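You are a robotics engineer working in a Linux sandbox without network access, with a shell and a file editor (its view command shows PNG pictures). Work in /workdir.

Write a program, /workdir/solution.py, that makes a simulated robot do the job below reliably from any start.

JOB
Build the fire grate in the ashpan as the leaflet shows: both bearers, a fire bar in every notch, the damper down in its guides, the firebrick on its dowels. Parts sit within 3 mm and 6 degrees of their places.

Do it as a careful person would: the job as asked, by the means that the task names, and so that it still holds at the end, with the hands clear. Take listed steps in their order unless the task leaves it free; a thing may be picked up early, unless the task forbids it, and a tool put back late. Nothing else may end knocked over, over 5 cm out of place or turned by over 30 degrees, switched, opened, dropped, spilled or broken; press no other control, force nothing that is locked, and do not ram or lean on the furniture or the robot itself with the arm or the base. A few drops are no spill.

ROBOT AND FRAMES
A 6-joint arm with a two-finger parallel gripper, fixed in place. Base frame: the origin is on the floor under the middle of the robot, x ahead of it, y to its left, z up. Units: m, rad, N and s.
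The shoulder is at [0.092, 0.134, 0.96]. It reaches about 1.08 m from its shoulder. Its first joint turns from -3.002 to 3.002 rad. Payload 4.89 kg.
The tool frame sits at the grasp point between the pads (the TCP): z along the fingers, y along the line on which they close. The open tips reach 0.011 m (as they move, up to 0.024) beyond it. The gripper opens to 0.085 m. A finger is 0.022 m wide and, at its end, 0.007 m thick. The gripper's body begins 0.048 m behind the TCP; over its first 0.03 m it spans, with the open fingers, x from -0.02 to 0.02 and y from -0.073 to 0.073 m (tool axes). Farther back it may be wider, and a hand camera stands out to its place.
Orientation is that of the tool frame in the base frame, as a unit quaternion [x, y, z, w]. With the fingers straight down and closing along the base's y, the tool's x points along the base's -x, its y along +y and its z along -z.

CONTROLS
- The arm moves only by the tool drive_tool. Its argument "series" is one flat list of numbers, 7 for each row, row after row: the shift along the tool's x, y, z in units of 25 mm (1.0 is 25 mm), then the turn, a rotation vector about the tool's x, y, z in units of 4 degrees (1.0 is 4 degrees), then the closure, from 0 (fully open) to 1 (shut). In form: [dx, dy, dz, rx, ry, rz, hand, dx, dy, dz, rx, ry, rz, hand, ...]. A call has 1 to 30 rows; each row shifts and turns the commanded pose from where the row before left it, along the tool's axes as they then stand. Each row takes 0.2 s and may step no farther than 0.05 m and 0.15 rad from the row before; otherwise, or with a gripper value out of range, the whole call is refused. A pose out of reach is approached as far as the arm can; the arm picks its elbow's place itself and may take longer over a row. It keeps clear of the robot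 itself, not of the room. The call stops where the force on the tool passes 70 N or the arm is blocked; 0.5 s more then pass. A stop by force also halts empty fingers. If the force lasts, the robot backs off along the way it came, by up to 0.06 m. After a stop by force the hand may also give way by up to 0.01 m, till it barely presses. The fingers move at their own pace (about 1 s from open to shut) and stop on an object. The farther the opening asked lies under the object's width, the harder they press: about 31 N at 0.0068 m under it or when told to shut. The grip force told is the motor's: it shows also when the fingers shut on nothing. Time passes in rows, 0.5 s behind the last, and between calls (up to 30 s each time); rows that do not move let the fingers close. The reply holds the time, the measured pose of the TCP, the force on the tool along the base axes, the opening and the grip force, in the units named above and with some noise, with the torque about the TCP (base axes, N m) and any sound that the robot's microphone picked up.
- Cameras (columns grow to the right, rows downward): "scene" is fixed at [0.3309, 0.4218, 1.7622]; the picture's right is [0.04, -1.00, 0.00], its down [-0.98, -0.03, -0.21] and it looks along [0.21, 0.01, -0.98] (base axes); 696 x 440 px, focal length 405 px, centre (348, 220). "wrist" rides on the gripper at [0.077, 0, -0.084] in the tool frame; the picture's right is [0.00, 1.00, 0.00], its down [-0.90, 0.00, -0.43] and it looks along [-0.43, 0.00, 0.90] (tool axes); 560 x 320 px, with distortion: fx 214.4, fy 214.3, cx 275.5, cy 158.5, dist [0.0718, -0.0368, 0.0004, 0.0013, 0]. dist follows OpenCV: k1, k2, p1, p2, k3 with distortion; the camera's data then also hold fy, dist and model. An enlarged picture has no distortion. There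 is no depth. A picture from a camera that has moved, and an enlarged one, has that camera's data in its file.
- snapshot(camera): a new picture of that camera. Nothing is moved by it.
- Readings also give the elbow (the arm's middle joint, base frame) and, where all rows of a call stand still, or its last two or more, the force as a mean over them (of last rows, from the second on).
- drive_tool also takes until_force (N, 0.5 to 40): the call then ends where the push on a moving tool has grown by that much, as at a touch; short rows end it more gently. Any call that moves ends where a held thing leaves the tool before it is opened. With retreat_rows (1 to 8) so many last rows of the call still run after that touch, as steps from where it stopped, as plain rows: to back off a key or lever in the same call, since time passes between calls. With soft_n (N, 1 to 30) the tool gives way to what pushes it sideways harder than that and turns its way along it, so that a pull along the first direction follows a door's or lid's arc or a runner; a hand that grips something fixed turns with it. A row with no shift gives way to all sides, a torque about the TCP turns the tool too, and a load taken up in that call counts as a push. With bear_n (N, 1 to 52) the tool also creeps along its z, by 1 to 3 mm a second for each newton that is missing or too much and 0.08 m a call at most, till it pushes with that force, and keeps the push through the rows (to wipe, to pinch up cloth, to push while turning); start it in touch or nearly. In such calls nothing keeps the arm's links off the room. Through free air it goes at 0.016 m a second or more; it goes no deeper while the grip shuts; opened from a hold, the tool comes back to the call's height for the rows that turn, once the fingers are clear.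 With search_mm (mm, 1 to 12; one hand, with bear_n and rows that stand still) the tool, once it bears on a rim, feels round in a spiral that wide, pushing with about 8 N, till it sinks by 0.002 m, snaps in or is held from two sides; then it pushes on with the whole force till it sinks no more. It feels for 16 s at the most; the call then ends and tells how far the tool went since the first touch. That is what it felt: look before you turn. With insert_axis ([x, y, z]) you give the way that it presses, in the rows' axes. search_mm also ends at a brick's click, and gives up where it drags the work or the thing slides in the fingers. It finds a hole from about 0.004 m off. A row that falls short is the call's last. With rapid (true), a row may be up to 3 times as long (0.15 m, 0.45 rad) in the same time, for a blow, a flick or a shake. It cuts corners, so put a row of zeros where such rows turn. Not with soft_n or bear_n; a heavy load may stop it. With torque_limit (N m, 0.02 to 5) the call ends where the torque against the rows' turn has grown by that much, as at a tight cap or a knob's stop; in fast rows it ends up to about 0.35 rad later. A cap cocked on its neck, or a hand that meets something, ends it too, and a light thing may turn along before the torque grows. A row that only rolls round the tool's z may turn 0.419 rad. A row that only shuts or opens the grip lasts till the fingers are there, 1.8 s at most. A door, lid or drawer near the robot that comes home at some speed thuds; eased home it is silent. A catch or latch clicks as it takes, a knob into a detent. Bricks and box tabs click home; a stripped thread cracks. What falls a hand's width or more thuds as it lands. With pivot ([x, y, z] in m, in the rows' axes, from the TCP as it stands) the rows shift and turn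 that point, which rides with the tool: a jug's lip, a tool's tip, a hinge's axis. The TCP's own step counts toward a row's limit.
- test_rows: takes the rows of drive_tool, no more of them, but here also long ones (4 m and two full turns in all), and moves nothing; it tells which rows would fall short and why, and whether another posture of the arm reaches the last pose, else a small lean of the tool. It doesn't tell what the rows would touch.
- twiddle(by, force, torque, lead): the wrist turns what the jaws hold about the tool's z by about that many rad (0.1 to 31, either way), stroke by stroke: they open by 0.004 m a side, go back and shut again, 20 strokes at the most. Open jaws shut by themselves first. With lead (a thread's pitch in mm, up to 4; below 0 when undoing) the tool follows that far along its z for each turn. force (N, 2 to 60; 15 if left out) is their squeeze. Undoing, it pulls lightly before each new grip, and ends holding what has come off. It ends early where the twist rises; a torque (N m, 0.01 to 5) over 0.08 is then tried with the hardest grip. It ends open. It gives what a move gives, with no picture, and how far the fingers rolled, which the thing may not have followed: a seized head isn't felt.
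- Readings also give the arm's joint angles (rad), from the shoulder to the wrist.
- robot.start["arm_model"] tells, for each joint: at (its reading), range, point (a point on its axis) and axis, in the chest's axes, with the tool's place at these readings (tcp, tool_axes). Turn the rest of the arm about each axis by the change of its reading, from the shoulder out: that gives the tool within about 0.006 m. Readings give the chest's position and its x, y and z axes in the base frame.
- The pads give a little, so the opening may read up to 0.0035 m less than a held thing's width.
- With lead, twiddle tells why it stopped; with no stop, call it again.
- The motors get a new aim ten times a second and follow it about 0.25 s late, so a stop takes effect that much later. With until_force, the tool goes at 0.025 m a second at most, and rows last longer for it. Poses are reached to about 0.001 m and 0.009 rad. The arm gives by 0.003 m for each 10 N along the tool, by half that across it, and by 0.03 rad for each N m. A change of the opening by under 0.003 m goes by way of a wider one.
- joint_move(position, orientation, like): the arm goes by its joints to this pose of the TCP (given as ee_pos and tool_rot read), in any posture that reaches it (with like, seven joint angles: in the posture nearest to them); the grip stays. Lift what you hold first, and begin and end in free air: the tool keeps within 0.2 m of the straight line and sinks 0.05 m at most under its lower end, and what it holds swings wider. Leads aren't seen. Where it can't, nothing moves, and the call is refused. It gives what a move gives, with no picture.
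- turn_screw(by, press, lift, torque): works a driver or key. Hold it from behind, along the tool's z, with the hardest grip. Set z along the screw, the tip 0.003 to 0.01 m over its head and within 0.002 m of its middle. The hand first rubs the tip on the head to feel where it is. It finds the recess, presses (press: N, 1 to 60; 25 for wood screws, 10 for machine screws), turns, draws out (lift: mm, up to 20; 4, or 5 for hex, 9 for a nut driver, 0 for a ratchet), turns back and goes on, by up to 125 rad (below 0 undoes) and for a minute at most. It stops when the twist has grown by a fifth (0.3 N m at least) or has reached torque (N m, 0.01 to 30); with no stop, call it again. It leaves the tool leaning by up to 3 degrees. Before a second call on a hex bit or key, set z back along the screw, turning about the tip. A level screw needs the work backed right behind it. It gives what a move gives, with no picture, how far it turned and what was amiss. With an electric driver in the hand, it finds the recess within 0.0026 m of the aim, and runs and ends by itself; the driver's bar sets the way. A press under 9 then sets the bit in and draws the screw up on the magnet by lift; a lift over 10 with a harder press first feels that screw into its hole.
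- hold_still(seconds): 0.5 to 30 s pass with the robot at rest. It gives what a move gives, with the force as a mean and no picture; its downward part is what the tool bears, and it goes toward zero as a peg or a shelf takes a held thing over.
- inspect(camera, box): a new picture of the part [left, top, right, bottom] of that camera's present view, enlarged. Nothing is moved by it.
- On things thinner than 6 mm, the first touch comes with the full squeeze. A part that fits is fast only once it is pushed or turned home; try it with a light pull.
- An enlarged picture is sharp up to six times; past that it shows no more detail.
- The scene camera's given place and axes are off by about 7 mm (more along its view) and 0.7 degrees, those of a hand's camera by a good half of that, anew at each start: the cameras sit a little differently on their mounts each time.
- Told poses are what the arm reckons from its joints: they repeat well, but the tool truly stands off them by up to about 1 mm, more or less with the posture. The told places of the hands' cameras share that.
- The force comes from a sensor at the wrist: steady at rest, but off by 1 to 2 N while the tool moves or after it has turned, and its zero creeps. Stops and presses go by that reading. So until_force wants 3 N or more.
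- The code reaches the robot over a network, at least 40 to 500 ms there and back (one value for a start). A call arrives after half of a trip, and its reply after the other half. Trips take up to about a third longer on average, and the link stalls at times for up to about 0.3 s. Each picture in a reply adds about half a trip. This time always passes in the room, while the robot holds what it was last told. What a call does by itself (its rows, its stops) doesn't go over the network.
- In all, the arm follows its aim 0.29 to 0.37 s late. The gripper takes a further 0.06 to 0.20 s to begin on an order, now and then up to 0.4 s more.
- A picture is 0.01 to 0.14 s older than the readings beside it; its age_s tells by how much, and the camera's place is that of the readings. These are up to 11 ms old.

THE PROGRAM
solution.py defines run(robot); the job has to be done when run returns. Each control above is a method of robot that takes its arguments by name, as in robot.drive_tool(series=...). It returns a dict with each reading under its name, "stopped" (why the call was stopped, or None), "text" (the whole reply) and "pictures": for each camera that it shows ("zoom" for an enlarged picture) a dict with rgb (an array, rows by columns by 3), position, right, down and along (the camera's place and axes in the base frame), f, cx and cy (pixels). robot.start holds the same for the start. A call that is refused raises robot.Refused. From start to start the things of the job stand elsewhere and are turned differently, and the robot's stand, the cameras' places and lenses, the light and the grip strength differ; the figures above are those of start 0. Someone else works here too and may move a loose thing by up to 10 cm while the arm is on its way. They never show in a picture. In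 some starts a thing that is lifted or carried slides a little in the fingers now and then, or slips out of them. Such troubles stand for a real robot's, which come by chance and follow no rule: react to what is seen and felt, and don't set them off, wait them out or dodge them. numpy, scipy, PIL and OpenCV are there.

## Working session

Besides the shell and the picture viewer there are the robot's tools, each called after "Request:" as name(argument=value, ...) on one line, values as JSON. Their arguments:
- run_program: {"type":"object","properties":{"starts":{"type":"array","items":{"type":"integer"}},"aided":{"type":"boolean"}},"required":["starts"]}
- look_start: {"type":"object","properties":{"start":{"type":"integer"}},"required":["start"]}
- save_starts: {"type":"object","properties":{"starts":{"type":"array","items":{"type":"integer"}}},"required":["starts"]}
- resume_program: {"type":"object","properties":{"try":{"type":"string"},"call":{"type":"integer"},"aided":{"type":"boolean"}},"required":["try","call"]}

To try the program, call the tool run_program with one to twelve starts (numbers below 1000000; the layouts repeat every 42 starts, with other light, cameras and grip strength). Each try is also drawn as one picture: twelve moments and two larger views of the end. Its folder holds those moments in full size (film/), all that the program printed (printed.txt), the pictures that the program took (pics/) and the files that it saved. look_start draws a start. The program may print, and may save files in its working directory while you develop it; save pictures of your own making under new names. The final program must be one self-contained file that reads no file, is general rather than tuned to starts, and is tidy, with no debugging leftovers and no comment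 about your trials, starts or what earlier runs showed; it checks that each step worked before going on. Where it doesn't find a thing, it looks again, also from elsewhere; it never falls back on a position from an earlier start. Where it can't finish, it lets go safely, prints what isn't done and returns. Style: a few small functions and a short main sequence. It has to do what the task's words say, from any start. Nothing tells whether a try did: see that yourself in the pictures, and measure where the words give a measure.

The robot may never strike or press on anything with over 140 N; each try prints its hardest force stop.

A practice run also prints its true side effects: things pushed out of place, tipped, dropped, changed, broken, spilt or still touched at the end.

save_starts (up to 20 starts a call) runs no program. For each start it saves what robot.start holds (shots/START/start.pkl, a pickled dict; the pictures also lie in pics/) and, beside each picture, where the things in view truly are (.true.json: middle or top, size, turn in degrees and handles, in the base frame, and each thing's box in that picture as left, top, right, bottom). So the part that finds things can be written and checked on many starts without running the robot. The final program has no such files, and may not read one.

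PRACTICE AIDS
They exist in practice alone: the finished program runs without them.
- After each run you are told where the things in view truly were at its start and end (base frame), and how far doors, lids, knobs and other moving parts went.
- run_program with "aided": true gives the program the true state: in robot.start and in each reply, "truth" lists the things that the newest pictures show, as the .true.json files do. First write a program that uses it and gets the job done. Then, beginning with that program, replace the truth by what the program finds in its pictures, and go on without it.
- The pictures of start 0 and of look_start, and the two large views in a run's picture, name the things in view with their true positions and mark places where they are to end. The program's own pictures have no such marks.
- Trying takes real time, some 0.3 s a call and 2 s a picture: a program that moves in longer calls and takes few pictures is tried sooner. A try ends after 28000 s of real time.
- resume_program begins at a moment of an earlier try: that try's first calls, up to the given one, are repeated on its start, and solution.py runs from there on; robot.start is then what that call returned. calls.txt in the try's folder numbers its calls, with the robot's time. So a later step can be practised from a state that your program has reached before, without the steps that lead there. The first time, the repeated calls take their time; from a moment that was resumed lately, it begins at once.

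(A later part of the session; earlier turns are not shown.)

Request:
run_program(starts=[30,31,32,33,34,35,36,37,38,39,40,41])

```text
start 30: the program ran to its end; ended at 523 s after 238 calls; force stops 0; side effects: none; picture: runs/038_start30/film.png
truly, at the start (base frame, m): grate bearer middle [0.859, 0.35, 0.765], turned -45.0 degrees; grate bearer middle [0.894, 0.315, 0.765], turned -45.0 degrees; fire bar middle [0.46, 0.552, 0.763], turned -45.0 degrees; fire bar middle [0.488, 0.58, 0.763], turned -45.0 degrees; fire bar middle [0.516, 0.608, 0.763], turned -45.0 degrees; fire bar middle [0.544, 0.636, 0.763], turned -45.0 degrees; fire bar middle [0.573, 0.665, 0.763], turned -45.0 degrees; fire bar middle [0.601, 0.693, 0.763], turned -45.0 degrees; fire bar middle [0.629, 0.721, 0.763], turned -45.0 degrees; damper plate middle [0.976, 0.297, 0.781], turned -45.0 degrees; firebrick middle [0.883, 0.11, 0.772], turned 68.0 degrees
truly, at the end (base frame, m): grate bearer middle [0.707, 0.523, 0.78], turned -45.0 degrees; grate bearer middle [0.777, 0.452, 0.78], turned -45.0 degrees; fire bar middle [0.714, 0.46, 0.791], turned -45.0 degrees; fire bar middle [0.77, 0.515, 0.791], turned -45.0 degrees; fire bar middle [0.761, 0.506, 0.791], turned -45.0 degrees; fire bar middle [0.752, 0.497, 0.791], turned -45.0 degrees; fire bar middle [0.742, 0.487, 0.791], turned -45.0 degrees; fire bar middle [0.733, 0.478, 0.791], turned -45.0 degrees; fire bar middle [0.724, 0.469, 0.791], turned -45.0 degrees; damper plate middle [0.679, 0.552, 0.785], turned -45.0 degrees; firebrick middle [0.814, 0.417, 0.805], turned 135.0 degrees
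Setback: the arm did not get where it should.
The fire grate is built.

start 31: the program ran to its end; ended at 574 s after 237 calls; force stops 0; side effects: none; picture: runs/038_start31/film.png
truly, at the start (base frame, m): grate bearer middle [0.788, 0.209, 0.765], turned -45.0 degrees; grate bearer middle [0.824, 0.173, 0.765], turned -45.0 degrees; fire bar middle [0.389, 0.41, 0.763], turned -45.0 degrees; fire bar middle [0.417, 0.438, 0.763], turned -45.0 degrees; fire bar middle [0.445, 0.467, 0.763], turned -45.0 degrees; fire bar middle [0.474, 0.495, 0.763], turned -45.0 degrees; fire bar middle [0.502, 0.523, 0.763], turned -45.0 degrees; fire bar middle [0.53, 0.552, 0.763], turned -45.0 degrees; fire bar middle [0.559, 0.58, 0.763], turned -45.0 degrees; damper plate middle [0.905, 0.156, 0.781], turned -45.0 degrees; firebrick middle [0.649, 0.15, 0.775], turned 171.0 degrees
truly, at the end (base frame, m): grate bearer middle [0.637, 0.382, 0.78], turned -45.0 degrees; grate bearer middle [0.707, 0.311, 0.78], turned -45.0 degrees; fire bar middle [0.645, 0.319, 0.791], turned -45.0 degrees; fire bar middle [0.7, 0.374, 0.791], turned -45.0 degrees; fire bar middle [0.691, 0.366, 0.791], turned -45.0 degrees; fire bar middle [0.681, 0.356, 0.791], turned -45.0 degrees; fire bar middle [0.672, 0.346, 0.791], turned -45.0 degrees; fire bar middle [0.662, 0.338, 0.791], turned -45.0 degrees; fire bar middle [0.653, 0.328, 0.791], turned -45.0 degrees; damper plate middle [0.608, 0.411, 0.785], turned -45.0 degrees; firebrick middle [0.743, 0.275, 0.805], turned 135.0 degrees
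The fire grate is built.

start 32: the program ran to its end; ended at 520 s after 237 calls; force stops 0; side effects: none; picture: runs/038_start32/film.png
truly, at the start (base frame, m): grate bearer middle [0.894, 0.315, 0.765], turned -45.0 degrees; grate bearer middle [0.93, 0.279, 0.765], turned -45.0 degrees; fire bar middle [0.495, 0.516, 0.763], turned -45.0 degrees; fire bar middle [0.523, 0.544, 0.763], turned -45.0 degrees; fire bar middle [0.552, 0.573, 0.763], turned -45.0 degrees; fire bar middle [0.58, 0.601, 0.763], turned -45.0 degrees; fire bar middle [0.608, 0.629, 0.763], turned -45.0 degrees; fire bar middle [0.636, 0.658, 0.763], turned -45.0 degrees; fire bar middle [0.665, 0.686, 0.763], turned -45.0 degrees; damper plate middle [1.011, 0.262, 0.781], turned -45.0 degrees; firebrick middle [0.878, 0.162, 0.775], turned 28.0 degrees
truly, at the end (base frame, m): grate bearer middle [0.743, 0.488, 0.78], turned -45.0 degrees; grate bearer middle [0.814, 0.417, 0.78], turned -45.0 degrees; fire bar middle [0.751, 0.425, 0.791], turned -45.0 degrees; fire bar middle [0.806, 0.48, 0.791], turned -45.0 degrees; fire bar middle [0.797, 0.471, 0.791], turned -45.0 degrees; fire bar middle [0.788, 0.462, 0.791], turned -45.0 degrees; fire bar middle [0.779, 0.452, 0.791], turned -45.0 degrees; fire bar middle [0.769, 0.443, 0.791], turned -45.0 degrees; fire bar middle [0.76, 0.433, 0.791], turned -45.0 degrees; damper plate middle [0.714, 0.517, 0.785], turned -45.0 degrees; firebrick middle [0.848, 0.381, 0.805], turned -45.0 degrees
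The fire grate is built.

start 33: the program ran to its end; ended at 597 s after 257 calls; force stops 0; side effects: none; picture: runs/038_start33/film.png
truly, at the start (base frame, m): grate bearer middle [0.788, 0.209, 0.765], turned -45.0 degrees; grate bearer middle [0.824, 0.173, 0.765], turned -45.0 degrees; fire bar middle [0.389, 0.41, 0.763], turned -45.0 degrees; fire bar middle [0.417, 0.438, 0.763], turned -45.0 degrees; fire bar middle [0.445, 0.467, 0.763], turned -45.0 degrees; fire bar middle [0.474, 0.495, 0.763], turned -45.0 degrees; fire bar middle [0.502, 0.523, 0.763], turned -45.0 degrees; fire bar middle [0.53, 0.552, 0.763], turned -45.0 degrees; fire bar middle [0.559, 0.58, 0.763], turned -45.0 degrees; damper plate middle [0.905, 0.156, 0.781], turned -45.0 degrees; firebrick middle [0.631, 0.216, 0.775], turned 48.0 degrees
truly, at the end (base frame, m): grate bearer middle [0.637, 0.382, 0.78], turned -45.0 degrees; grate bearer middle [0.707, 0.311, 0.78], turned -45.0 degrees; fire bar middle [0.644, 0.319, 0.791], turned -45.0 degrees; fire bar middle [0.699, 0.375, 0.791], turned -45.0 degrees; fire bar middle [0.69, 0.365, 0.791], turned -45.0 degrees; fire bar middle [0.682, 0.355, 0.791], turned -45.0 degrees; fire bar middle [0.672, 0.347, 0.791], turned -45.0 degrees; fire bar middle [0.662, 0.338, 0.791], turned -45.0 degrees; fire bar middle [0.653, 0.329, 0.791], turned -45.0 degrees; damper plate middle [0.608, 0.411, 0.785], turned -45.0 degrees; firebrick middle [0.743, 0.276, 0.805], turned -45.0 degrees
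Setback: the part slipped out of the fingers.
The fire grate is built.

start 34: the program ran to its end; ended at 561 s after 237 calls; force stops 0; side effects: none; picture: runs/038_start34/film.png
truly, at the start (base frame, m): grate bearer middle [0.894, 0.173, 0.765], turned -45.0 degrees; grate bearer middle [0.93, 0.138, 0.765], turned -45.0 degrees; fire bar middle [0.495, 0.375, 0.763], turned -45.0 degrees; fire bar middle [0.523, 0.403, 0.763], turned -45.0 degrees; fire bar middle [0.552, 0.431, 0.763], turned -45.0 degrees; fire bar middle [0.58, 0.46, 0.763], turned -45.0 degrees; fire bar middle [0.608, 0.488, 0.763], turned -45.0 degrees; fire bar middle [0.636, 0.516, 0.763], turned -45.0 degrees; fire bar middle [0.665, 0.544, 0.763], turned -45.0 degrees; damper plate middle [1.011, 0.12, 0.781], turned -45.0 degrees; firebrick middle [1.068, 0.219, 0.771], turned -175.0 degrees
truly, at the end (base frame, m): grate bearer middle [0.743, 0.347, 0.78], turned -45.0 degrees; grate bearer middle [0.813, 0.276, 0.78], turned -45.0 degrees; fire bar middle [0.751, 0.283, 0.791], turned -45.0 degrees; fire bar middle [0.806, 0.338, 0.791], turned -45.0 degrees; fire bar middle [0.796, 0.329, 0.791], turned -45.0 degrees; fire bar middle [0.787, 0.32, 0.791], turned -45.0 degrees; fire bar middle [0.778, 0.311, 0.791], turned -45.0 degrees; fire bar middle [0.769, 0.302, 0.791], turned -45.0 degrees; fire bar middle [0.76, 0.293, 0.791], turned -45.0 degrees; damper plate middle [0.713, 0.375, 0.785], turned -45.0 degrees; firebrick middle [0.849, 0.24, 0.805], turned 135.0 degrees
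The fire grate is built.

start 35: the program ran to its end; ended at 511 s after 237 calls; force stops 0; side effects: none; picture: runs/038_start35/film.png
truly, at the start (base frame, m): grate bearer middle [0.859, 0.209, 0.765], turned -45.0 degrees; grate bearer middle [0.894, 0.173, 0.765], turned -45.0 degrees; fire bar middle [0.46, 0.41, 0.763], turned -45.0 degrees; fire bar middle [0.488, 0.438, 0.763], turned -45.0 degrees; fire bar middle [0.516, 0.467, 0.763], turned -45.0 degrees; fire bar middle [0.544, 0.495, 0.763], turned -45.0 degrees; fire bar middle [0.573, 0.523, 0.763], turned -45.0 degrees; fire bar middle [0.601, 0.552, 0.763], turned -45.0 degrees; fire bar middle [0.629, 0.58, 0.763], turned -45.0 degrees; damper plate middle [0.976, 0.156, 0.781], turned -45.0 degrees; firebrick middle [0.929, -0.004, 0.771], turned -110.0 degrees; fire grate board middle [0.718, 0.322, 0.752], turned -45.0 degrees; ashpan middle [0.748, 0.341, 0.767], turned -45.0 degrees
truly, at the end (base frame, m): grate bearer middle [0.707, 0.382, 0.78], turned -45.0 degrees; grate bearer middle [0.778, 0.311, 0.78], turned -45.0 degrees; fire bar middle [0.714, 0.319, 0.791], turned -45.0 degrees; fire bar middle [0.77, 0.373, 0.791], turned -45.0 degrees; fire bar middle [0.761, 0.365, 0.791], turned -45.0 degrees; fire bar middle [0.752, 0.355, 0.791], turned -45.0 degrees; fire bar middle [0.742, 0.347, 0.791], turned -45.0 degrees; fire bar middle [0.733, 0.338, 0.791], turned -45.0 degrees; fire bar middle [0.724, 0.329, 0.791], turned -45.0 degrees; damper plate middle [0.679, 0.41, 0.785], turned -45.0 degrees; firebrick middle [0.813, 0.275, 0.805], turned -45.0 degrees
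The fire grate is built.

start 36: the program ran to its end; ended at 612 s after 237 calls; force stops 0; side effects: none; picture: runs/038_start36/film.png
truly, at the start (base frame, m): grate bearer middle [0.859, 0.35, 0.765], turned -45.0 degrees; grate bearer middle [0.894, 0.315, 0.765], turned -45.0 degrees; fire bar middle [0.46, 0.552, 0.763], turned -45.0 degrees; fire bar middle [0.488, 0.58, 0.763], turned -45.0 degrees; fire bar middle [0.516, 0.608, 0.763], turned -45.0 degrees; fire bar middle [0.544, 0.636, 0.763], turned -45.0 degrees; fire bar middle [0.573, 0.665, 0.763], turned -45.0 degrees; fire bar middle [0.601, 0.693, 0.763], turned -45.0 degrees; fire bar middle [0.629, 0.721, 0.763], turned -45.0 degrees; damper plate middle [0.976, 0.297, 0.781], turned -45.0 degrees; firebrick middle [0.763, 0.344, 0.775], turned 45.0 degrees; fire grate board middle [0.718, 0.463, 0.752], turned -45.0 degrees; ashpan middle [0.748, 0.482, 0.767], turned -45.0 degrees
truly, at the end (base frame, m): grate bearer middle [0.707, 0.523, 0.78], turned -45.0 degrees; grate bearer middle [0.778, 0.453, 0.78], turned -45.0 degrees; fire bar middle [0.715, 0.46, 0.791], turned -45.0 degrees; fire bar middle [0.77, 0.515, 0.791], turned -45.0 degrees; fire bar middle [0.761, 0.506, 0.791], turned -45.0 degrees; fire bar middle [0.751, 0.497, 0.791], turned -45.0 degrees; fire bar middle [0.742, 0.488, 0.791], turned -45.0 degrees; fire bar middle [0.733, 0.478, 0.791], turned -45.0 degrees; fire bar middle [0.724, 0.469, 0.791], turned -45.0 degrees; damper plate middle [0.679, 0.552, 0.785], turned -45.0 degrees; firebrick middle [0.813, 0.417, 0.805], turned -45.0 degrees
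The fire grate is built.

start 37: the program ran to its end; ended at 552 s after 238 calls; force stops 0; side effects: none; picture: runs/038_start37/film.png
truly, at the start (base frame, m): grate bearer middle [0.859, 0.138, 0.765], turned -45.0 degrees; grate bearer middle [0.894, 0.103, 0.765], turned -45.0 degrees; fire bar middle [0.46, 0.339, 0.763], turned -45.0 degrees; fire bar middle [0.488, 0.368, 0.763], turned -45.0 degrees; fire bar middle [0.516, 0.396, 0.763], turned -45.0 degrees; fire bar middle [0.544, 0.424, 0.763], turned -45.0 degrees; fire bar middle [0.573, 0.453, 0.763], turned -45.0 degrees; fire bar middle [0.601, 0.481, 0.763], turned -45.0 degrees; fire bar middle [0.629, 0.509, 0.763], turned -45.0 degrees; damper plate middle [0.976, 0.085, 0.781], turned -45.0 degrees; firebrick middle [0.923, -0.002, 0.775], turned 136.0 degrees; fire grate board middle [0.718, 0.251, 0.752], turned -45.0 degrees
truly, at the end (base frame, m): grate bearer middle [0.708, 0.312, 0.78], turned -45.0 degrees; grate bearer middle [0.778, 0.241, 0.78], turned -45.0 degrees; fire bar middle [0.715, 0.249, 0.791], turned -45.0 degrees; fire bar middle [0.77, 0.304, 0.791], turned -45.0 degrees; fire bar middle [0.762, 0.294, 0.791], turned -45.0 degrees; fire bar middle [0.752, 0.285, 0.791], turned -45.0 degrees; fire bar middle [0.742, 0.276, 0.791], turned -45.0 degrees; fire bar middle [0.734, 0.266, 0.791], turned -45.0 degrees; fire bar middle [0.725, 0.258, 0.791], turned -45.0 degrees; damper plate middle [0.679, 0.34, 0.785], turned -45.0 degrees; firebrick middle [0.814, 0.205, 0.805], turned 135.0 degrees
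The fire grate is built.

start 38: the program ran to its end; ended at 497 s after 237 calls; force stops 0; side effects: none; picture: runs/038_start38/film.png
truly, at the start (base frame, m): grate bearer middle [0.788, 0.209, 0.765], turned -45.0 degrees; grate bearer middle [0.824, 0.173, 0.765], turned -45.0 degrees; fire bar middle [0.389, 0.41, 0.763], turned -45.0 degrees; fire bar middle [0.417, 0.438, 0.763], turned -45.0 degrees; fire bar middle [0.445, 0.467, 0.763], turned -45.0 degrees; fire bar middle [0.474, 0.495, 0.763], turned -45.0 degrees; fire bar middle [0.502, 0.523, 0.763], turned -45.0 degrees; fire bar middle [0.53, 0.552, 0.763], turned -45.0 degrees; fire bar middle [0.559, 0.58, 0.763], turned -45.0 degrees; damper plate middle [0.905, 0.156, 0.781], turned -45.0 degrees; firebrick middle [0.961, 0.077, 0.766], turned 177.0 degrees; fire grate board middle [0.647, 0.322, 0.752], turned -45.0 degrees; ashpan middle [0.677, 0.341, 0.767], turned -45.0 degrees; leaflet middle [0.79, 0.598, 0.873], turned -37.0 degrees
truly, at the end (base frame, m): grate bearer middle [0.637, 0.382, 0.78], turned -45.0 degrees; grate bearer middle [0.708, 0.311, 0.78], turned -45.0 degrees; fire bar middle [0.645, 0.319, 0.791], turned -45.0 degrees; fire bar middle [0.699, 0.374, 0.791], turned -45.0 degrees; fire bar middle [0.692, 0.365, 0.791], turned -45.0 degrees; fire bar middle [0.682, 0.355, 0.791], turned -45.0 degrees; fire bar middle [0.672, 0.347, 0.791], turned -45.0 degrees; fire bar middle [0.663, 0.337, 0.791], turned -45.0 degrees; fire bar middle [0.654, 0.328, 0.791], turned -45.0 degrees; damper plate middle [0.608, 0.411, 0.785], turned -45.0 degrees; firebrick middle [0.743, 0.276, 0.805], turned 135.0 degrees
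The fire grate is built.

start 39: the program ran to its end; ended at 593 s after 238 calls; force stops 0; side effects: none; picture: runs/038_start39/film.png
truly, at the start (base frame, m): grate bearer middle [0.859, 0.209, 0.765], turned -45.0 degrees; grate bearer middle [0.894, 0.173, 0.765], turned -45.0 degrees; fire bar middle [0.46, 0.41, 0.763], turned -45.0 degrees; fire bar middle [0.488, 0.438, 0.763], turned -45.0 degrees; fire bar middle [0.516, 0.467, 0.763], turned -45.0 degrees; fire bar middle [0.544, 0.495, 0.763], turned -45.0 degrees; fire bar middle [0.573, 0.523, 0.763], turned -45.0 degrees; fire bar middle [0.601, 0.552, 0.763], turned -45.0 degrees; fire bar middle [0.629, 0.58, 0.763], turned -45.0 degrees; damper plate middle [0.976, 0.156, 0.781], turned -45.0 degrees; firebrick middle [0.881, 0.027, 0.775], turned 140.0 degrees; fire grate board middle [0.718, 0.322, 0.752], turned -45.0 degrees; ashpan middle [0.748, 0.341, 0.767], turned -45.0 degrees
truly, at the end (base frame, m): grate bearer middle [0.707, 0.382, 0.78], turned -45.0 degrees; grate bearer middle [0.778, 0.312, 0.78], turned -45.0 degrees; fire bar middle [0.716, 0.319, 0.791], turned -45.0 degrees; fire bar middle [0.77, 0.374, 0.791], turned -45.0 degrees; fire bar middle [0.761, 0.364, 0.791], turned -45.0 degrees; fire bar middle [0.751, 0.357, 0.791], turned -45.0 degrees; fire bar middle [0.743, 0.347, 0.791], turned -45.0 degrees; fire bar middle [0.734, 0.337, 0.791], turned -45.0 degrees; fire bar middle [0.725, 0.328, 0.791], turned -45.0 degrees; damper plate middle [0.679, 0.41, 0.785], turned -45.0 degrees; firebrick middle [0.813, 0.276, 0.805], turned 135.0 degrees
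The fire grate is built.

start 40: the program ran to its end; ended at 521 s after 237 calls; force stops 0; side effects: none; picture: runs/038_start40/film.png
truly, at the start (base frame, m): grate bearer middle [0.605, 0.14, 0.765], turned -90.0 degrees; grate bearer middle [0.605, 0.09, 0.765], turned -90.0 degrees; fire bar middle [0.465, 0.565, 0.763], turned -90.0 degrees; fire bar middle [0.505, 0.565, 0.763], turned -90.0 degrees; fire bar middle [0.545, 0.565, 0.763], turned -90.0 degrees; fire bar middle [0.585, 0.565, 0.763], turned -90.0 degrees; fire bar middle [0.625, 0.565, 0.763], turned -90.0 degrees; fire bar middle [0.665, 0.565, 0.763], turned -90.0 degrees; fire bar middle [0.705, 0.565, 0.763], turned -90.0 degrees; damper plate middle [0.65, 0.02, 0.781], turned -90.0 degrees; firebrick middle [0.755, 0.046, 0.766], turned 3.0 degrees; ashpan middle [0.62, 0.312, 0.767], turned -90.0 degrees; fire grate board middle [0.585, 0.32, 0.752], turned -90.0 degrees; leaflet middle [0.927, 0.26, 0.873], turned -99.0 degrees
truly, at the end (base frame, m): grate bearer middle [0.62, 0.37, 0.78], turned -90.0 degrees; grate bearer middle [0.62, 0.27, 0.78], turned -90.0 degrees; fire bar middle [0.581, 0.32, 0.791], turned -90.0 degrees; fire bar middle [0.659, 0.32, 0.791], turned -90.0 degrees; fire bar middle [0.646, 0.32, 0.791], turned -90.0 degrees; fire bar middle [0.633, 0.32, 0.791], turned -90.0 degrees; fire bar middle [0.62, 0.32, 0.791], turned -90.0 degrees; fire bar middle [0.607, 0.32, 0.791], turned -90.0 degrees; fire bar middle [0.594, 0.32, 0.791], turned -90.0 degrees; damper plate middle [0.62, 0.411, 0.785], turned -90.0 degrees; firebrick middle [0.62, 0.22, 0.805], turned 90.0 degrees
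The fire grate is built.

start 41: the program ran to its end; ended at 547 s after 237 calls; force stops 0; side effects: none; picture: runs/038_start41/film.png
truly, at the start (base frame, m): grate bearer middle [0.93, 0.209, 0.765], turned -45.0 degrees; grate bearer middle [0.965, 0.173, 0.765], turned -45.0 degrees; fire bar middle [0.53, 0.41, 0.763], turned -45.0 degrees; fire bar middle [0.559, 0.438, 0.763], turned -45.0 degrees; fire bar middle [0.587, 0.467, 0.763], turned -45.0 degrees; fire bar middle [0.615, 0.495, 0.763], turned -45.0 degrees; fire bar middle [0.643, 0.523, 0.763], turned -45.0 degrees; fire bar middle [0.672, 0.552, 0.763], turned -45.0 degrees; fire bar middle [0.7, 0.58, 0.763], turned -45.0 degrees; damper plate middle [1.047, 0.156, 0.781], turned -45.0 degrees; firebrick middle [0.943, 0.353, 0.775], turned 66.0 degrees
truly, at the end (base frame, m): grate bearer middle [0.778, 0.382, 0.78], turned -45.0 degrees; grate bearer middle [0.848, 0.311, 0.78], turned -45.0 degrees; fire bar middle [0.786, 0.318, 0.791], turned -46.0 degrees; fire bar middle [0.841, 0.374, 0.791], turned -45.0 degrees; fire bar middle [0.832, 0.365, 0.791], turned -45.0 degrees; fire bar middle [0.822, 0.356, 0.791], turned -45.0 degrees; fire bar middle [0.813, 0.346, 0.791], turned -45.0 degrees; fire bar middle [0.804, 0.337, 0.791], turned -45.0 degrees; fire bar middle [0.794, 0.329, 0.791], turned -45.0 degrees; damper plate middle [0.75, 0.411, 0.785], turned -45.0 degrees; firebrick middle [0.884, 0.275, 0.805], turned -45.0 degrees
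The fire grate is built.
```

View /workdir/runs/038_start30/film.png

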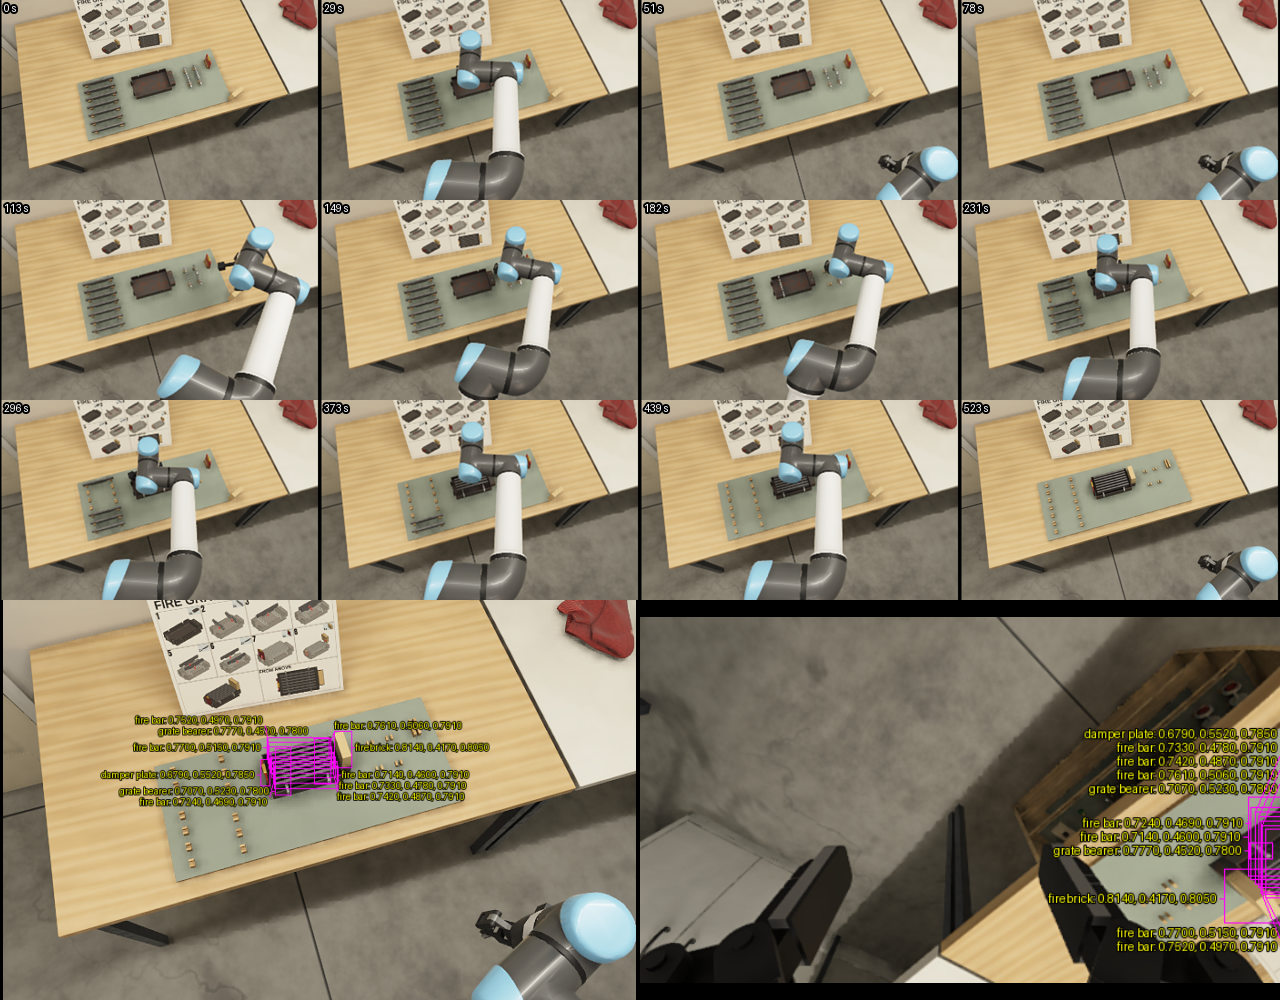

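```bash
cd /workdir; cp solution.py final_038.py; ls runs/038_start30 runs/038_start30/film; ls runs/038_start30/pics | head -8; head -12 runs/038_start30/calls.txt; echo; head -8 runs/038_start31/calls.txt; cat runs/038_start30/printed.txt
```

```text
runs/038_start30:
calls.txt
film
film.png
pics
printed.txt
solution.py

runs/038_start30/film:
00_0s.png
01_29s.png
02_51s.png
03_78s.png
04_113s.png
05_149s.png
06_182s.png
07_231s.png
08_296s.png
09_373s.png
10_439s.png
11_523s.png
000_scene.json
000_scene.png
000_wrist.json
000_wrist.png
004_scene.json
004_scene.png
005_zoom.json
005_zoom.png
1 1.6 s drive_tool
2 5.0 s drive_tool
3 5.1 s snapshot
4 6.0 s inspect
5 20.2 s drive_tool
6 20.4 s inspect
7 25.0 s drive_tool
8 25.1 s inspect
9 28.7 s drive_tool
10 28.8 s inspect
11 31.1 s drive_tool
12 31.1 s inspect

1 3.7 s drive_tool
2 4.0 s snapshot
3 5.2 s inspect
4 19.9 s drive_tool
5 20.2 s inspect
6 25.2 s drive_tool
7 25.5 s inspect
8 29.4 s drive_tool
Setback: the arm did not get where it should.
The fire grate is built.
```

```bash
cd /workdir && cat > solution.py <<'E'
def run(robot):
    print(robot.start['stopped']); print(robot.start['text'][:1200])
E
cat runs/038_start30/pics/000_scene.json | head -c 600; echo; cat runs/038_start30/pics/000_wrist.json | head -c 600
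```

```text
{"position": [0.3179, 0.1967, 1.8876], "right": [0.4752, -0.8799, 0.0], "down": [-0.822, -0.444, -0.3565], "along": [0.3137, 0.1694, -0.9343], "f": 554.3, "cx": 348.0, "cy": 220.0, "age_s": 0.032}
{"position": [-0.005, 0.4594, 1.1776], "right": [-0.0039, 1.0, -0.0009], "down": [0.9024, 0.0039, 0.4308], "along": [0.4308, 0.0009, -0.9024], "f": 214.4, "cx": 275.5, "cy": 158.5, "fy": 214.3, "dist": [0.0718, -0.0368, 0.0004, 0.0013, 0], "model": "radial", "age_s": 0.044}
```

Request:
resume_program(try="038_start30", call=1)

```text
start 30: the program ran to its end; ended at 2 s after 0 calls; force stops 0; side effects: none; picture: runs/039_start30/film.png
truly, at the start (base frame, m): grate bearer middle [0.859, 0.35, 0.765], turned -45.0 degrees; grate bearer middle [0.894, 0.315, 0.765], turned -45.0 degrees; fire bar middle [0.46, 0.552, 0.763], turned -45.0 degrees; fire bar middle [0.488, 0.58, 0.763], turned -45.0 degrees; fire bar middle [0.516, 0.608, 0.763], turned -45.0 degrees; fire bar middle [0.544, 0.636, 0.763], turned -45.0 degrees; fire bar middle [0.573, 0.665, 0.763], turned -45.0 degrees; fire bar middle [0.601, 0.693, 0.763], turned -45.0 degrees; fire bar middle [0.629, 0.721, 0.763], turned -45.0 degrees; damper plate middle [0.976, 0.297, 0.781], turned -45.0 degrees; firebrick middle [0.883, 0.11, 0.772], turned 68.0 degrees
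truly, at the end (base frame, m): grate bearer middle [0.859, 0.35, 0.765], turned -45.0 degrees; grate bearer middle [0.894, 0.315, 0.765], turned -45.0 degrees; fire bar middle [0.46, 0.552, 0.763], turned -45.0 degrees; fire bar middle [0.488, 0.58, 0.763], turned -45.0 degrees; fire bar middle [0.516, 0.608, 0.763], turned -45.0 degrees; fire bar middle [0.544, 0.636, 0.763], turned -45.0 degrees; fire bar middle [0.573, 0.665, 0.763], turned -45.0 degrees; fire bar middle [0.601, 0.693, 0.763], turned -45.0 degrees; fire bar middle [0.629, 0.721, 0.763], turned -45.0 degrees; damper plate middle [0.976, 0.297, 0.781], turned -45.0 degrees; firebrick middle [0.883, 0.11, 0.772], turned 68.0 degrees
None
time: 1.6
ee_pos: [0.1314, 0.3915, 1.0842]
tool_rot: [0.006, 1.0, 0.002, -0.002]
wrist_force: [-0.1, 0.5, 0.3]
moment: [-0.08, 0.0, 0.0]
width: 0.0853
grasp_force: 0.0
joint angles: [1.044, -0.276, 0.0, 1.955, 1.681, 1.566, 1.056]
elbow: [-0.0041, -0.096, 1.3689]
out of reach, approached as far as the arm can: row 4 (row 4: the arm would meet the robot's body; short by 0.004 m and 0.0 rad)
joints allow a turn about the tool's z of: [1.92, -4.014]
chest position: [-0.0, 0.0001, 0.9599]
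chest axes: [[1.0, 0.0, 0.0], [0.0, 1.0, 0.0], [0.0, 0.0, 1.0]]
```

```bash
cd /workdir && cp final_038.py solution.py
```

```text
(no output)
```

```bash
cd /workdir && cmp solution.py final_038.py && cmp solution.py runs/038_start30/solution.py && echo same; ls runs | grep -E "^0(2[5-9]|3)" | sed 's/.*start//' | awk '{print $1%42}' | sort -n | uniq | tr '\n' ' '
```

```text
same
0 1 2 4 5 7 8 10 11 12 13 15 16 18 19 20 21 22 23 24 25 26 28 29 30 31 32 33 34 35 36 37 38 39 40 41 
```

Request:
run_program(starts=[42000,42043,42086,42129,42172,42215,42258,42301,42344,42387])

```text
start 42000: the program ran to its end; ended at 549 s after 237 calls; force stops 0; side effects: none; picture: runs/040_start42000/film.png
truly, at the start (base frame, m): grate bearer middle [0.788, 0.279, 0.765], turned -45.0 degrees; grate bearer middle [0.824, 0.244, 0.765], turned -45.0 degrees; fire bar middle [0.389, 0.481, 0.763], turned -45.0 degrees; fire bar middle [0.417, 0.509, 0.763], turned -45.0 degrees; fire bar middle [0.445, 0.537, 0.763], turned -45.0 degrees; fire bar middle [0.474, 0.566, 0.763], turned -45.0 degrees; fire bar middle [0.502, 0.594, 0.763], turned -45.0 degrees; fire bar middle [0.53, 0.622, 0.763], turned -45.0 degrees; fire bar middle [0.559, 0.651, 0.763], turned -45.0 degrees; damper plate middle [0.905, 0.226, 0.781], turned -45.0 degrees; firebrick middle [0.752, 0.099, 0.775], turned -116.0 degrees; fire grate board middle [0.647, 0.392, 0.752], turned -45.0 degrees; ashpan middle [0.677, 0.412, 0.767], turned -45.0 degrees
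truly, at the end (base frame, m): grate bearer middle [0.636, 0.452, 0.78], turned -45.0 degrees; grate bearer middle [0.707, 0.381, 0.78], turned -45.0 degrees; fire bar middle [0.644, 0.388, 0.791], turned -45.0 degrees; fire bar middle [0.698, 0.445, 0.791], turned -45.0 degrees; fire bar middle [0.69, 0.435, 0.791], turned -45.0 degrees; fire bar middle [0.681, 0.425, 0.791], turned -45.0 degrees; fire bar middle [0.671, 0.417, 0.791], turned -45.0 degrees; fire bar middle [0.662, 0.407, 0.791], turned -45.0 degrees; fire bar middle [0.654, 0.398, 0.791], turned -45.0 degrees; damper plate middle [0.608, 0.481, 0.785], turned -45.0 degrees; firebrick middle [0.743, 0.346, 0.805], turned -45.0 degrees
The fire grate is built.

start 42043: the program ran to its end; ended at 521 s after 237 calls; force stops 0; side effects: none; picture: runs/040_start42043/film.png
truly, at the start (base frame, m): grate bearer middle [0.824, 0.315, 0.765], turned -45.0 degrees; grate bearer middle [0.859, 0.279, 0.765], turned -45.0 degrees; fire bar middle [0.424, 0.516, 0.763], turned -45.0 degrees; fire bar middle [0.453, 0.544, 0.763], turned -45.0 degrees; fire bar middle [0.481, 0.573, 0.763], turned -45.0 degrees; fire bar middle [0.509, 0.601, 0.763], turned -45.0 degrees; fire bar middle [0.537, 0.629, 0.763], turned -45.0 degrees; fire bar middle [0.566, 0.658, 0.763], turned -45.0 degrees; fire bar middle [0.594, 0.686, 0.763], turned -45.0 degrees; damper plate middle [0.94, 0.262, 0.781], turned -45.0 degrees; firebrick middle [0.974, 0.176, 0.766], turned -57.0 degrees
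truly, at the end (base frame, m): grate bearer middle [0.672, 0.488, 0.78], turned -45.0 degrees; grate bearer middle [0.743, 0.417, 0.78], turned -45.0 degrees; fire bar middle [0.68, 0.426, 0.791], turned -45.0 degrees; fire bar middle [0.735, 0.48, 0.791], turned -45.0 degrees; fire bar middle [0.726, 0.472, 0.791], turned -45.0 degrees; fire bar middle [0.717, 0.462, 0.791], turned -45.0 degrees; fire bar middle [0.707, 0.453, 0.791], turned -45.0 degrees; fire bar middle [0.699, 0.443, 0.791], turned -45.0 degrees; fire bar middle [0.69, 0.434, 0.791], turned -45.0 degrees; damper plate middle [0.643, 0.517, 0.785], turned -45.0 degrees; firebrick middle [0.778, 0.381, 0.805], turned -45.0 degrees
The fire grate is built.

start 42086: the program ran to its end; ended at 543 s after 237 calls; force stops 0; side effects: none; picture: runs/040_start42086/film.png
truly, at the start (base frame, m): grate bearer middle [0.753, 0.244, 0.765], turned -45.0 degrees; grate bearer middle [0.788, 0.209, 0.765], turned -45.0 degrees; fire bar middle [0.354, 0.445, 0.763], turned -45.0 degrees; fire bar middle [0.382, 0.474, 0.763], turned -45.0 degrees; fire bar middle [0.41, 0.502, 0.763], turned -45.0 degrees; fire bar middle [0.438, 0.53, 0.763], turned -45.0 degrees; fire bar middle [0.467, 0.559, 0.763], turned -45.0 degrees; fire bar middle [0.495, 0.587, 0.763], turned -45.0 degrees; fire bar middle [0.523, 0.615, 0.763], turned -45.0 degrees; damper plate middle [0.87, 0.191, 0.781], turned -45.0 degrees; firebrick middle [0.561, 0.214, 0.775], turned -19.0 degrees; ashpan middle [0.642, 0.376, 0.767], turned -45.0 degrees; fire grate board middle [0.612, 0.357, 0.752], turned -45.0 degrees
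truly, at the end (base frame, m): grate bearer middle [0.601, 0.417, 0.78], turned -45.0 degrees; grate bearer middle [0.672, 0.347, 0.78], turned -45.0 degrees; fire bar middle [0.609, 0.354, 0.791], turned -45.0 degrees; fire bar middle [0.664, 0.409, 0.791], turned -45.0 degrees; fire bar middle [0.655, 0.4, 0.791], turned -45.0 degrees; fire bar middle [0.646, 0.392, 0.791], turned -45.0 degrees; fire bar middle [0.636, 0.382, 0.791], turned -45.0 degrees; fire bar middle [0.628, 0.372, 0.791], turned -45.0 degrees; fire bar middle [0.618, 0.363, 0.791], turned -45.0 degrees; damper plate middle [0.573, 0.446, 0.785], turned -45.0 degrees; firebrick middle [0.707, 0.311, 0.805], turned -45.0 degrees
The fire grate is built.

start 42129: the program ran to its end; ended at 594 s after 238 calls; force stops 0; side effects: none; picture: runs/040_start42129/film.png
truly, at the start (base frame, m): grate bearer middle [0.894, 0.315, 0.765], turned -45.0 degrees; grate bearer middle [0.93, 0.279, 0.765], turned -45.0 degrees; fire bar middle [0.495, 0.516, 0.763], turned -45.0 degrees; fire bar middle [0.523, 0.544, 0.763], turned -45.0 degrees; fire bar middle [0.552, 0.573, 0.763], turned -45.0 degrees; fire bar middle [0.58, 0.601, 0.763], turned -45.0 degrees; fire bar middle [0.608, 0.629, 0.763], turned -45.0 degrees; fire bar middle [0.636, 0.658, 0.763], turned -45.0 degrees; fire bar middle [0.665, 0.686, 0.763], turned -45.0 degrees; damper plate middle [1.011, 0.262, 0.781], turned -45.0 degrees; firebrick middle [0.804, 0.192, 0.775], turned 62.0 degrees
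truly, at the end (base frame, m): grate bearer middle [0.743, 0.488, 0.78], turned -45.0 degrees; grate bearer middle [0.814, 0.418, 0.78], turned -45.0 degrees; fire bar middle [0.751, 0.425, 0.791], turned -45.0 degrees; fire bar middle [0.806, 0.481, 0.791], turned -45.0 degrees; fire bar middle [0.797, 0.472, 0.791], turned -45.0 degrees; fire bar middle [0.787, 0.462, 0.791], turned -45.0 degrees; fire bar middle [0.779, 0.452, 0.791], turned -45.0 degrees; fire bar middle [0.77, 0.444, 0.791], turned -45.0 degrees; fire bar middle [0.76, 0.434, 0.791], turned -45.0 degrees; damper plate middle [0.714, 0.517, 0.785], turned -45.0 degrees; firebrick middle [0.848, 0.381, 0.805], turned -45.0 degrees
The fire grate is built.

start 42172: the program ran to its end; ended at 629 s after 270 calls; force stops 0; side effects: none; picture: runs/040_start42172/film.png
truly, at the start (base frame, m): grate bearer middle [0.894, 0.244, 0.765], turned -45.0 degrees; grate bearer middle [0.93, 0.209, 0.765], turned -45.0 degrees; fire bar middle [0.495, 0.445, 0.763], turned -45.0 degrees; fire bar middle [0.523, 0.474, 0.763], turned -45.0 degrees; fire bar middle [0.552, 0.502, 0.763], turned -45.0 degrees; fire bar middle [0.58, 0.53, 0.763], turned -45.0 degrees; fire bar middle [0.608, 0.559, 0.763], turned -45.0 degrees; fire bar middle [0.636, 0.587, 0.763], turned -45.0 degrees; fire bar middle [0.665, 0.615, 0.763], turned -45.0 degrees; damper plate middle [1.011, 0.191, 0.781], turned -45.0 degrees; firebrick middle [0.909, 0.038, 0.775], turned 15.0 degrees; fire grate board middle [0.753, 0.357, 0.752], turned -45.0 degrees; ashpan middle [0.783, 0.376, 0.767], turned -45.0 degrees
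truly, at the end (base frame, m): grate bearer middle [0.742, 0.417, 0.78], turned -45.0 degrees; grate bearer middle [0.813, 0.347, 0.78], turned -45.0 degrees; fire bar middle [0.75, 0.354, 0.791], turned -45.0 degrees; fire bar middle [0.805, 0.409, 0.791], turned -45.0 degrees; fire bar middle [0.796, 0.4, 0.791], turned -45.0 degrees; fire bar middle [0.786, 0.391, 0.791], turned -45.0 degrees; fire bar middle [0.777, 0.382, 0.791], turned -45.0 degrees; fire bar middle [0.768, 0.372, 0.791], turned -45.0 degrees; fire bar middle [0.759, 0.363, 0.791], turned -45.0 degrees; damper plate middle [0.714, 0.445, 0.785], turned -45.0 degrees; firebrick middle [0.848, 0.311, 0.805], turned -45.0 degrees
Setback: the firebrick does not go down.
The fire grate is built.

start 42215: the program ran to its end; ended at 508 s after 237 calls; force stops 0; side effects: none; picture: runs/040_start42215/film.png
truly, at the start (base frame, m): grate bearer middle [0.753, 0.244, 0.765], turned -45.0 degrees; grate bearer middle [0.788, 0.209, 0.765], turned -45.0 degrees; fire bar middle [0.354, 0.445, 0.763], turned -45.0 degrees; fire bar middle [0.382, 0.474, 0.763], turned -45.0 degrees; fire bar middle [0.41, 0.502, 0.763], turned -45.0 degrees; fire bar middle [0.438, 0.53, 0.763], turned -45.0 degrees; fire bar middle [0.467, 0.559, 0.763], turned -45.0 degrees; fire bar middle [0.495, 0.587, 0.763], turned -45.0 degrees; fire bar middle [0.523, 0.615, 0.763], turned -45.0 degrees; damper plate middle [0.87, 0.191, 0.781], turned -45.0 degrees; firebrick middle [0.634, 0.214, 0.775], turned 55.0 degrees; ashpan middle [0.642, 0.376, 0.767], turned -45.0 degrees; fire grate board middle [0.612, 0.357, 0.752], turned -45.0 degrees
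truly, at the end (base frame, m): grate bearer middle [0.601, 0.417, 0.78], turned -45.0 degrees; grate bearer middle [0.672, 0.347, 0.78], turned -45.0 degrees; fire bar middle [0.609, 0.354, 0.791], turned -45.0 degrees; fire bar middle [0.664, 0.41, 0.791], turned -45.0 degrees; fire bar middle [0.655, 0.401, 0.791], turned -45.0 degrees; fire bar middle [0.647, 0.391, 0.791], turned -45.0 degrees; fire bar middle [0.637, 0.382, 0.791], turned -45.0 degrees; fire bar middle [0.627, 0.373, 0.791], turned -45.0 degrees; fire bar middle [0.619, 0.363, 0.791], turned -45.0 degrees; damper plate middle [0.573, 0.446, 0.785], turned -45.0 degrees; firebrick middle [0.707, 0.311, 0.805], turned -45.0 degrees
The fire grate is built.

start 42258: the program ran to its end; ended at 627 s after 237 calls; force stops 0; side effects: none; picture: runs/040_start42258/film.png
truly, at the start (base frame, m): grate bearer middle [0.824, 0.315, 0.765], turned -45.0 degrees; grate bearer middle [0.859, 0.279, 0.765], turned -45.0 degrees; fire bar middle [0.424, 0.516, 0.763], turned -45.0 degrees; fire bar middle [0.453, 0.544, 0.763], turned -45.0 degrees; fire bar middle [0.481, 0.573, 0.763], turned -45.0 degrees; fire bar middle [0.509, 0.601, 0.763], turned -45.0 degrees; fire bar middle [0.537, 0.629, 0.763], turned -45.0 degrees; fire bar middle [0.566, 0.658, 0.763], turned -45.0 degrees; fire bar middle [0.594, 0.686, 0.763], turned -45.0 degrees; damper plate middle [0.94, 0.262, 0.781], turned -45.0 degrees; firebrick middle [0.653, 0.337, 0.775], turned 78.0 degrees
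truly, at the end (base frame, m): grate bearer middle [0.672, 0.488, 0.78], turned -45.0 degrees; grate bearer middle [0.743, 0.417, 0.78], turned -45.0 degrees; fire bar middle [0.68, 0.425, 0.791], turned -45.0 degrees; fire bar middle [0.735, 0.48, 0.791], turned -45.0 degrees; fire bar middle [0.726, 0.472, 0.791], turned -45.0 degrees; fire bar middle [0.717, 0.462, 0.791], turned -45.0 degrees; fire bar middle [0.707, 0.453, 0.791], turned -45.0 degrees; fire bar middle [0.698, 0.444, 0.791], turned -45.0 degrees; fire bar middle [0.689, 0.435, 0.791], turned -45.0 degrees; damper plate middle [0.643, 0.517, 0.785], turned -45.0 degrees; firebrick middle [0.779, 0.382, 0.805], turned 135.0 degrees
The fire grate is built.

start 42301: the program ran to its end; ended at 558 s after 237 calls; force stops 0; side effects: none; picture: runs/040_start42301/film.png
truly, at the start (base frame, m): grate bearer middle [0.859, 0.209, 0.765], turned -45.0 degrees; grate bearer middle [0.894, 0.173, 0.765], turned -45.0 degrees; fire bar middle [0.46, 0.41, 0.763], turned -45.0 degrees; fire bar middle [0.488, 0.438, 0.763], turned -45.0 degrees; fire bar middle [0.516, 0.467, 0.763], turned -45.0 degrees; fire bar middle [0.544, 0.495, 0.763], turned -45.0 degrees; fire bar middle [0.573, 0.523, 0.763], turned -45.0 degrees; fire bar middle [0.601, 0.552, 0.763], turned -45.0 degrees; fire bar middle [0.629, 0.58, 0.763], turned -45.0 degrees; damper plate middle [0.976, 0.156, 0.781], turned -45.0 degrees; firebrick middle [1.022, 0.085, 0.766], turned 139.0 degrees; fire grate board middle [0.718, 0.322, 0.752], turned -45.0 degrees; ashpan middle [0.748, 0.341, 0.767], turned -45.0 degrees
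truly, at the end (base frame, m): grate bearer middle [0.707, 0.382, 0.78], turned -45.0 degrees; grate bearer middle [0.778, 0.312, 0.78], turned -45.0 degrees; fire bar middle [0.715, 0.319, 0.791], turned -45.0 degrees; fire bar middle [0.771, 0.374, 0.791], turned -45.0 degrees; fire bar middle [0.761, 0.365, 0.791], turned -45.0 degrees; fire bar middle [0.752, 0.356, 0.791], turned -45.0 degrees; fire bar middle [0.743, 0.347, 0.791], turned -45.0 degrees; fire bar middle [0.733, 0.337, 0.791], turned -45.0 degrees; fire bar middle [0.724, 0.328, 0.791], turned -45.0 degrees; damper plate middle [0.679, 0.411, 0.785], turned -45.0 degrees; firebrick middle [0.813, 0.276, 0.805], turned 135.0 degrees
The fire grate is built.

start 42344: the program ran to its end; ended at 553 s after 257 calls; force stops 0; side effects: none; picture: runs/040_start42344/film.png
truly, at the start (base frame, m): grate bearer middle [0.824, 0.173, 0.765], turned -45.0 degrees; grate bearer middle [0.859, 0.138, 0.765], turned -45.0 degrees; fire bar middle [0.424, 0.375, 0.763], turned -45.0 degrees; fire bar middle [0.453, 0.403, 0.763], turned -45.0 degrees; fire bar middle [0.481, 0.431, 0.763], turned -45.0 degrees; fire bar middle [0.509, 0.46, 0.763], turned -45.0 degrees; fire bar middle [0.537, 0.488, 0.763], turned -45.0 degrees; fire bar middle [0.566, 0.516, 0.763], turned -45.0 degrees; fire bar middle [0.594, 0.544, 0.763], turned -45.0 degrees; damper plate middle [0.94, 0.12, 0.781], turned -45.0 degrees; firebrick middle [0.887, 0.044, 0.775], turned 56.0 degrees
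truly, at the end (base frame, m): grate bearer middle [0.672, 0.347, 0.78], turned -45.0 degrees; grate bearer middle [0.743, 0.276, 0.78], turned -45.0 degrees; fire bar middle [0.68, 0.284, 0.791], turned -45.0 degrees; fire bar middle [0.735, 0.339, 0.791], turned -45.0 degrees; fire bar middle [0.726, 0.33, 0.791], turned -45.0 degrees; fire bar middle [0.717, 0.32, 0.791], turned -45.0 degrees; fire bar middle [0.708, 0.312, 0.791], turned -45.0 degrees; fire bar middle [0.698, 0.302, 0.791], turned -45.0 degrees; fire bar middle [0.689, 0.293, 0.791], turned -45.0 degrees; damper plate middle [0.643, 0.375, 0.785], turned -45.0 degrees; firebrick middle [0.778, 0.24, 0.805], turned -45.0 degrees
Setback: the part slipped out of the fingers.
The fire grate is built.

start 42387: the program ran to its end; ended at 543 s after 238 calls; force stops 0; side effects: none; picture: runs/040_start42387/film.png
truly, at the start (base frame, m): grate bearer middle [0.824, 0.385, 0.765], turned -45.0 degrees; grate bearer middle [0.859, 0.35, 0.765], turned -45.0 degrees; fire bar middle [0.424, 0.587, 0.763], turned -45.0 degrees; fire bar middle [0.453, 0.615, 0.763], turned -45.0 degrees; fire bar middle [0.481, 0.643, 0.763], turned -45.0 degrees; fire bar middle [0.509, 0.672, 0.763], turned -45.0 degrees; fire bar middle [0.537, 0.7, 0.763], turned -45.0 degrees; fire bar middle [0.566, 0.728, 0.763], turned -45.0 degrees; fire bar middle [0.594, 0.757, 0.763], turned -45.0 degrees; damper plate middle [0.94, 0.332, 0.781], turned -45.0 degrees; firebrick middle [0.946, 0.211, 0.766], turned 24.0 degrees
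truly, at the end (base frame, m): grate bearer middle [0.671, 0.558, 0.78], turned -45.0 degrees; grate bearer middle [0.742, 0.487, 0.78], turned -45.0 degrees; fire bar middle [0.679, 0.495, 0.791], turned 135.0 degrees; fire bar middle [0.735, 0.55, 0.791], turned 135.0 degrees; fire bar middle [0.725, 0.542, 0.791], turned 135.0 degrees; fire bar middle [0.715, 0.532, 0.791], turned 135.0 degrees; fire bar middle [0.707, 0.523, 0.791], turned 135.0 degrees; fire bar middle [0.697, 0.514, 0.791], turned 135.0 degrees; fire bar middle [0.688, 0.505, 0.791], turned 135.0 degrees; damper plate middle [0.643, 0.587, 0.785], turned -45.0 degrees; firebrick middle [0.778, 0.452, 0.805], turned -45.0 degrees
Setback: the arm did not get where it should.
The fire grate is built.
```

```bash
cd /workdir; head -5 runs/040_start42387/calls.txt; tail -62 runs/040_start42172/calls.txt | awk '{printf "%s:%s:%s ", $1,$2,substr($4,1,3)}'; ls runs/040_start42172/pics | tail -40 | grep png | tr '\n' ' '
```

```text
1 3.6 s drive_tool
2 7.7 s drive_tool
3 7.8 s snapshot
4 8.9 s inspect
5 25.3 s drive_tool
209:477.1:ins 210:480.6:dri 211:480.8:ins 212:484.4:dri 213:484.6:ins 214:490.7:dri 215:490.9:ins 216:492.2:dri 217:495.6:dri 218:497.6:dri 219:499.2:dri 220:502.2:dri 221:502.4:ins 222:504.2:dri 223:521.6:dri 224:523.4:dri 225:526.8:dri 226:530.0:dri 227:531.4:dri 228:533.0:dri 229:536.2:dri 230:536.4:ins 231:539.9:dri 232:540.1:ins 233:543.7:dri 234:543.9:ins 235:546.1:dri 236:546.3:ins 237:549.6:dri 238:549.8:ins 239:553.2:dri 240:553.4:ins 241:564.3:dri 242:564.5:ins 243:568.0:dri 244:568.2:ins 245:571.8:dri 246:572.0:ins 247:583.8:dri 248:584.0:ins 249:585.4:dri 250:588.8:dri 251:590.8:dri 252:592.4:dri 253:595.8:dri 254:596.0:ins 255:599.3:dri 256:600.5:dri 257:602.1:dri 258:604.3:dri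 259:604.5:ins 260:608.1:dri 261:608.3:ins 262:611.8:dri 263:612.0:ins 264:614.0:dri 265:614.2:ins 266:617.8:dri 267:618.0:ins 268:621.6:dri 269:621.8:ins 270:629.1:dri 252_zoom.png 254_zoom.png 260_zoom.png 270_zoom.png 272_zoom.png 274_zoom.png 276_zoom.png 279_zoom.png 281_zoom.png 283_zoom.png 285_zoom.png 287_zoom.png 290_zoom.png 296_zoom.png 301_zoom.png 303_zoom.png 305_zoom.png 307_zoom.png 310_zoom.png 312_zoom.png 
```

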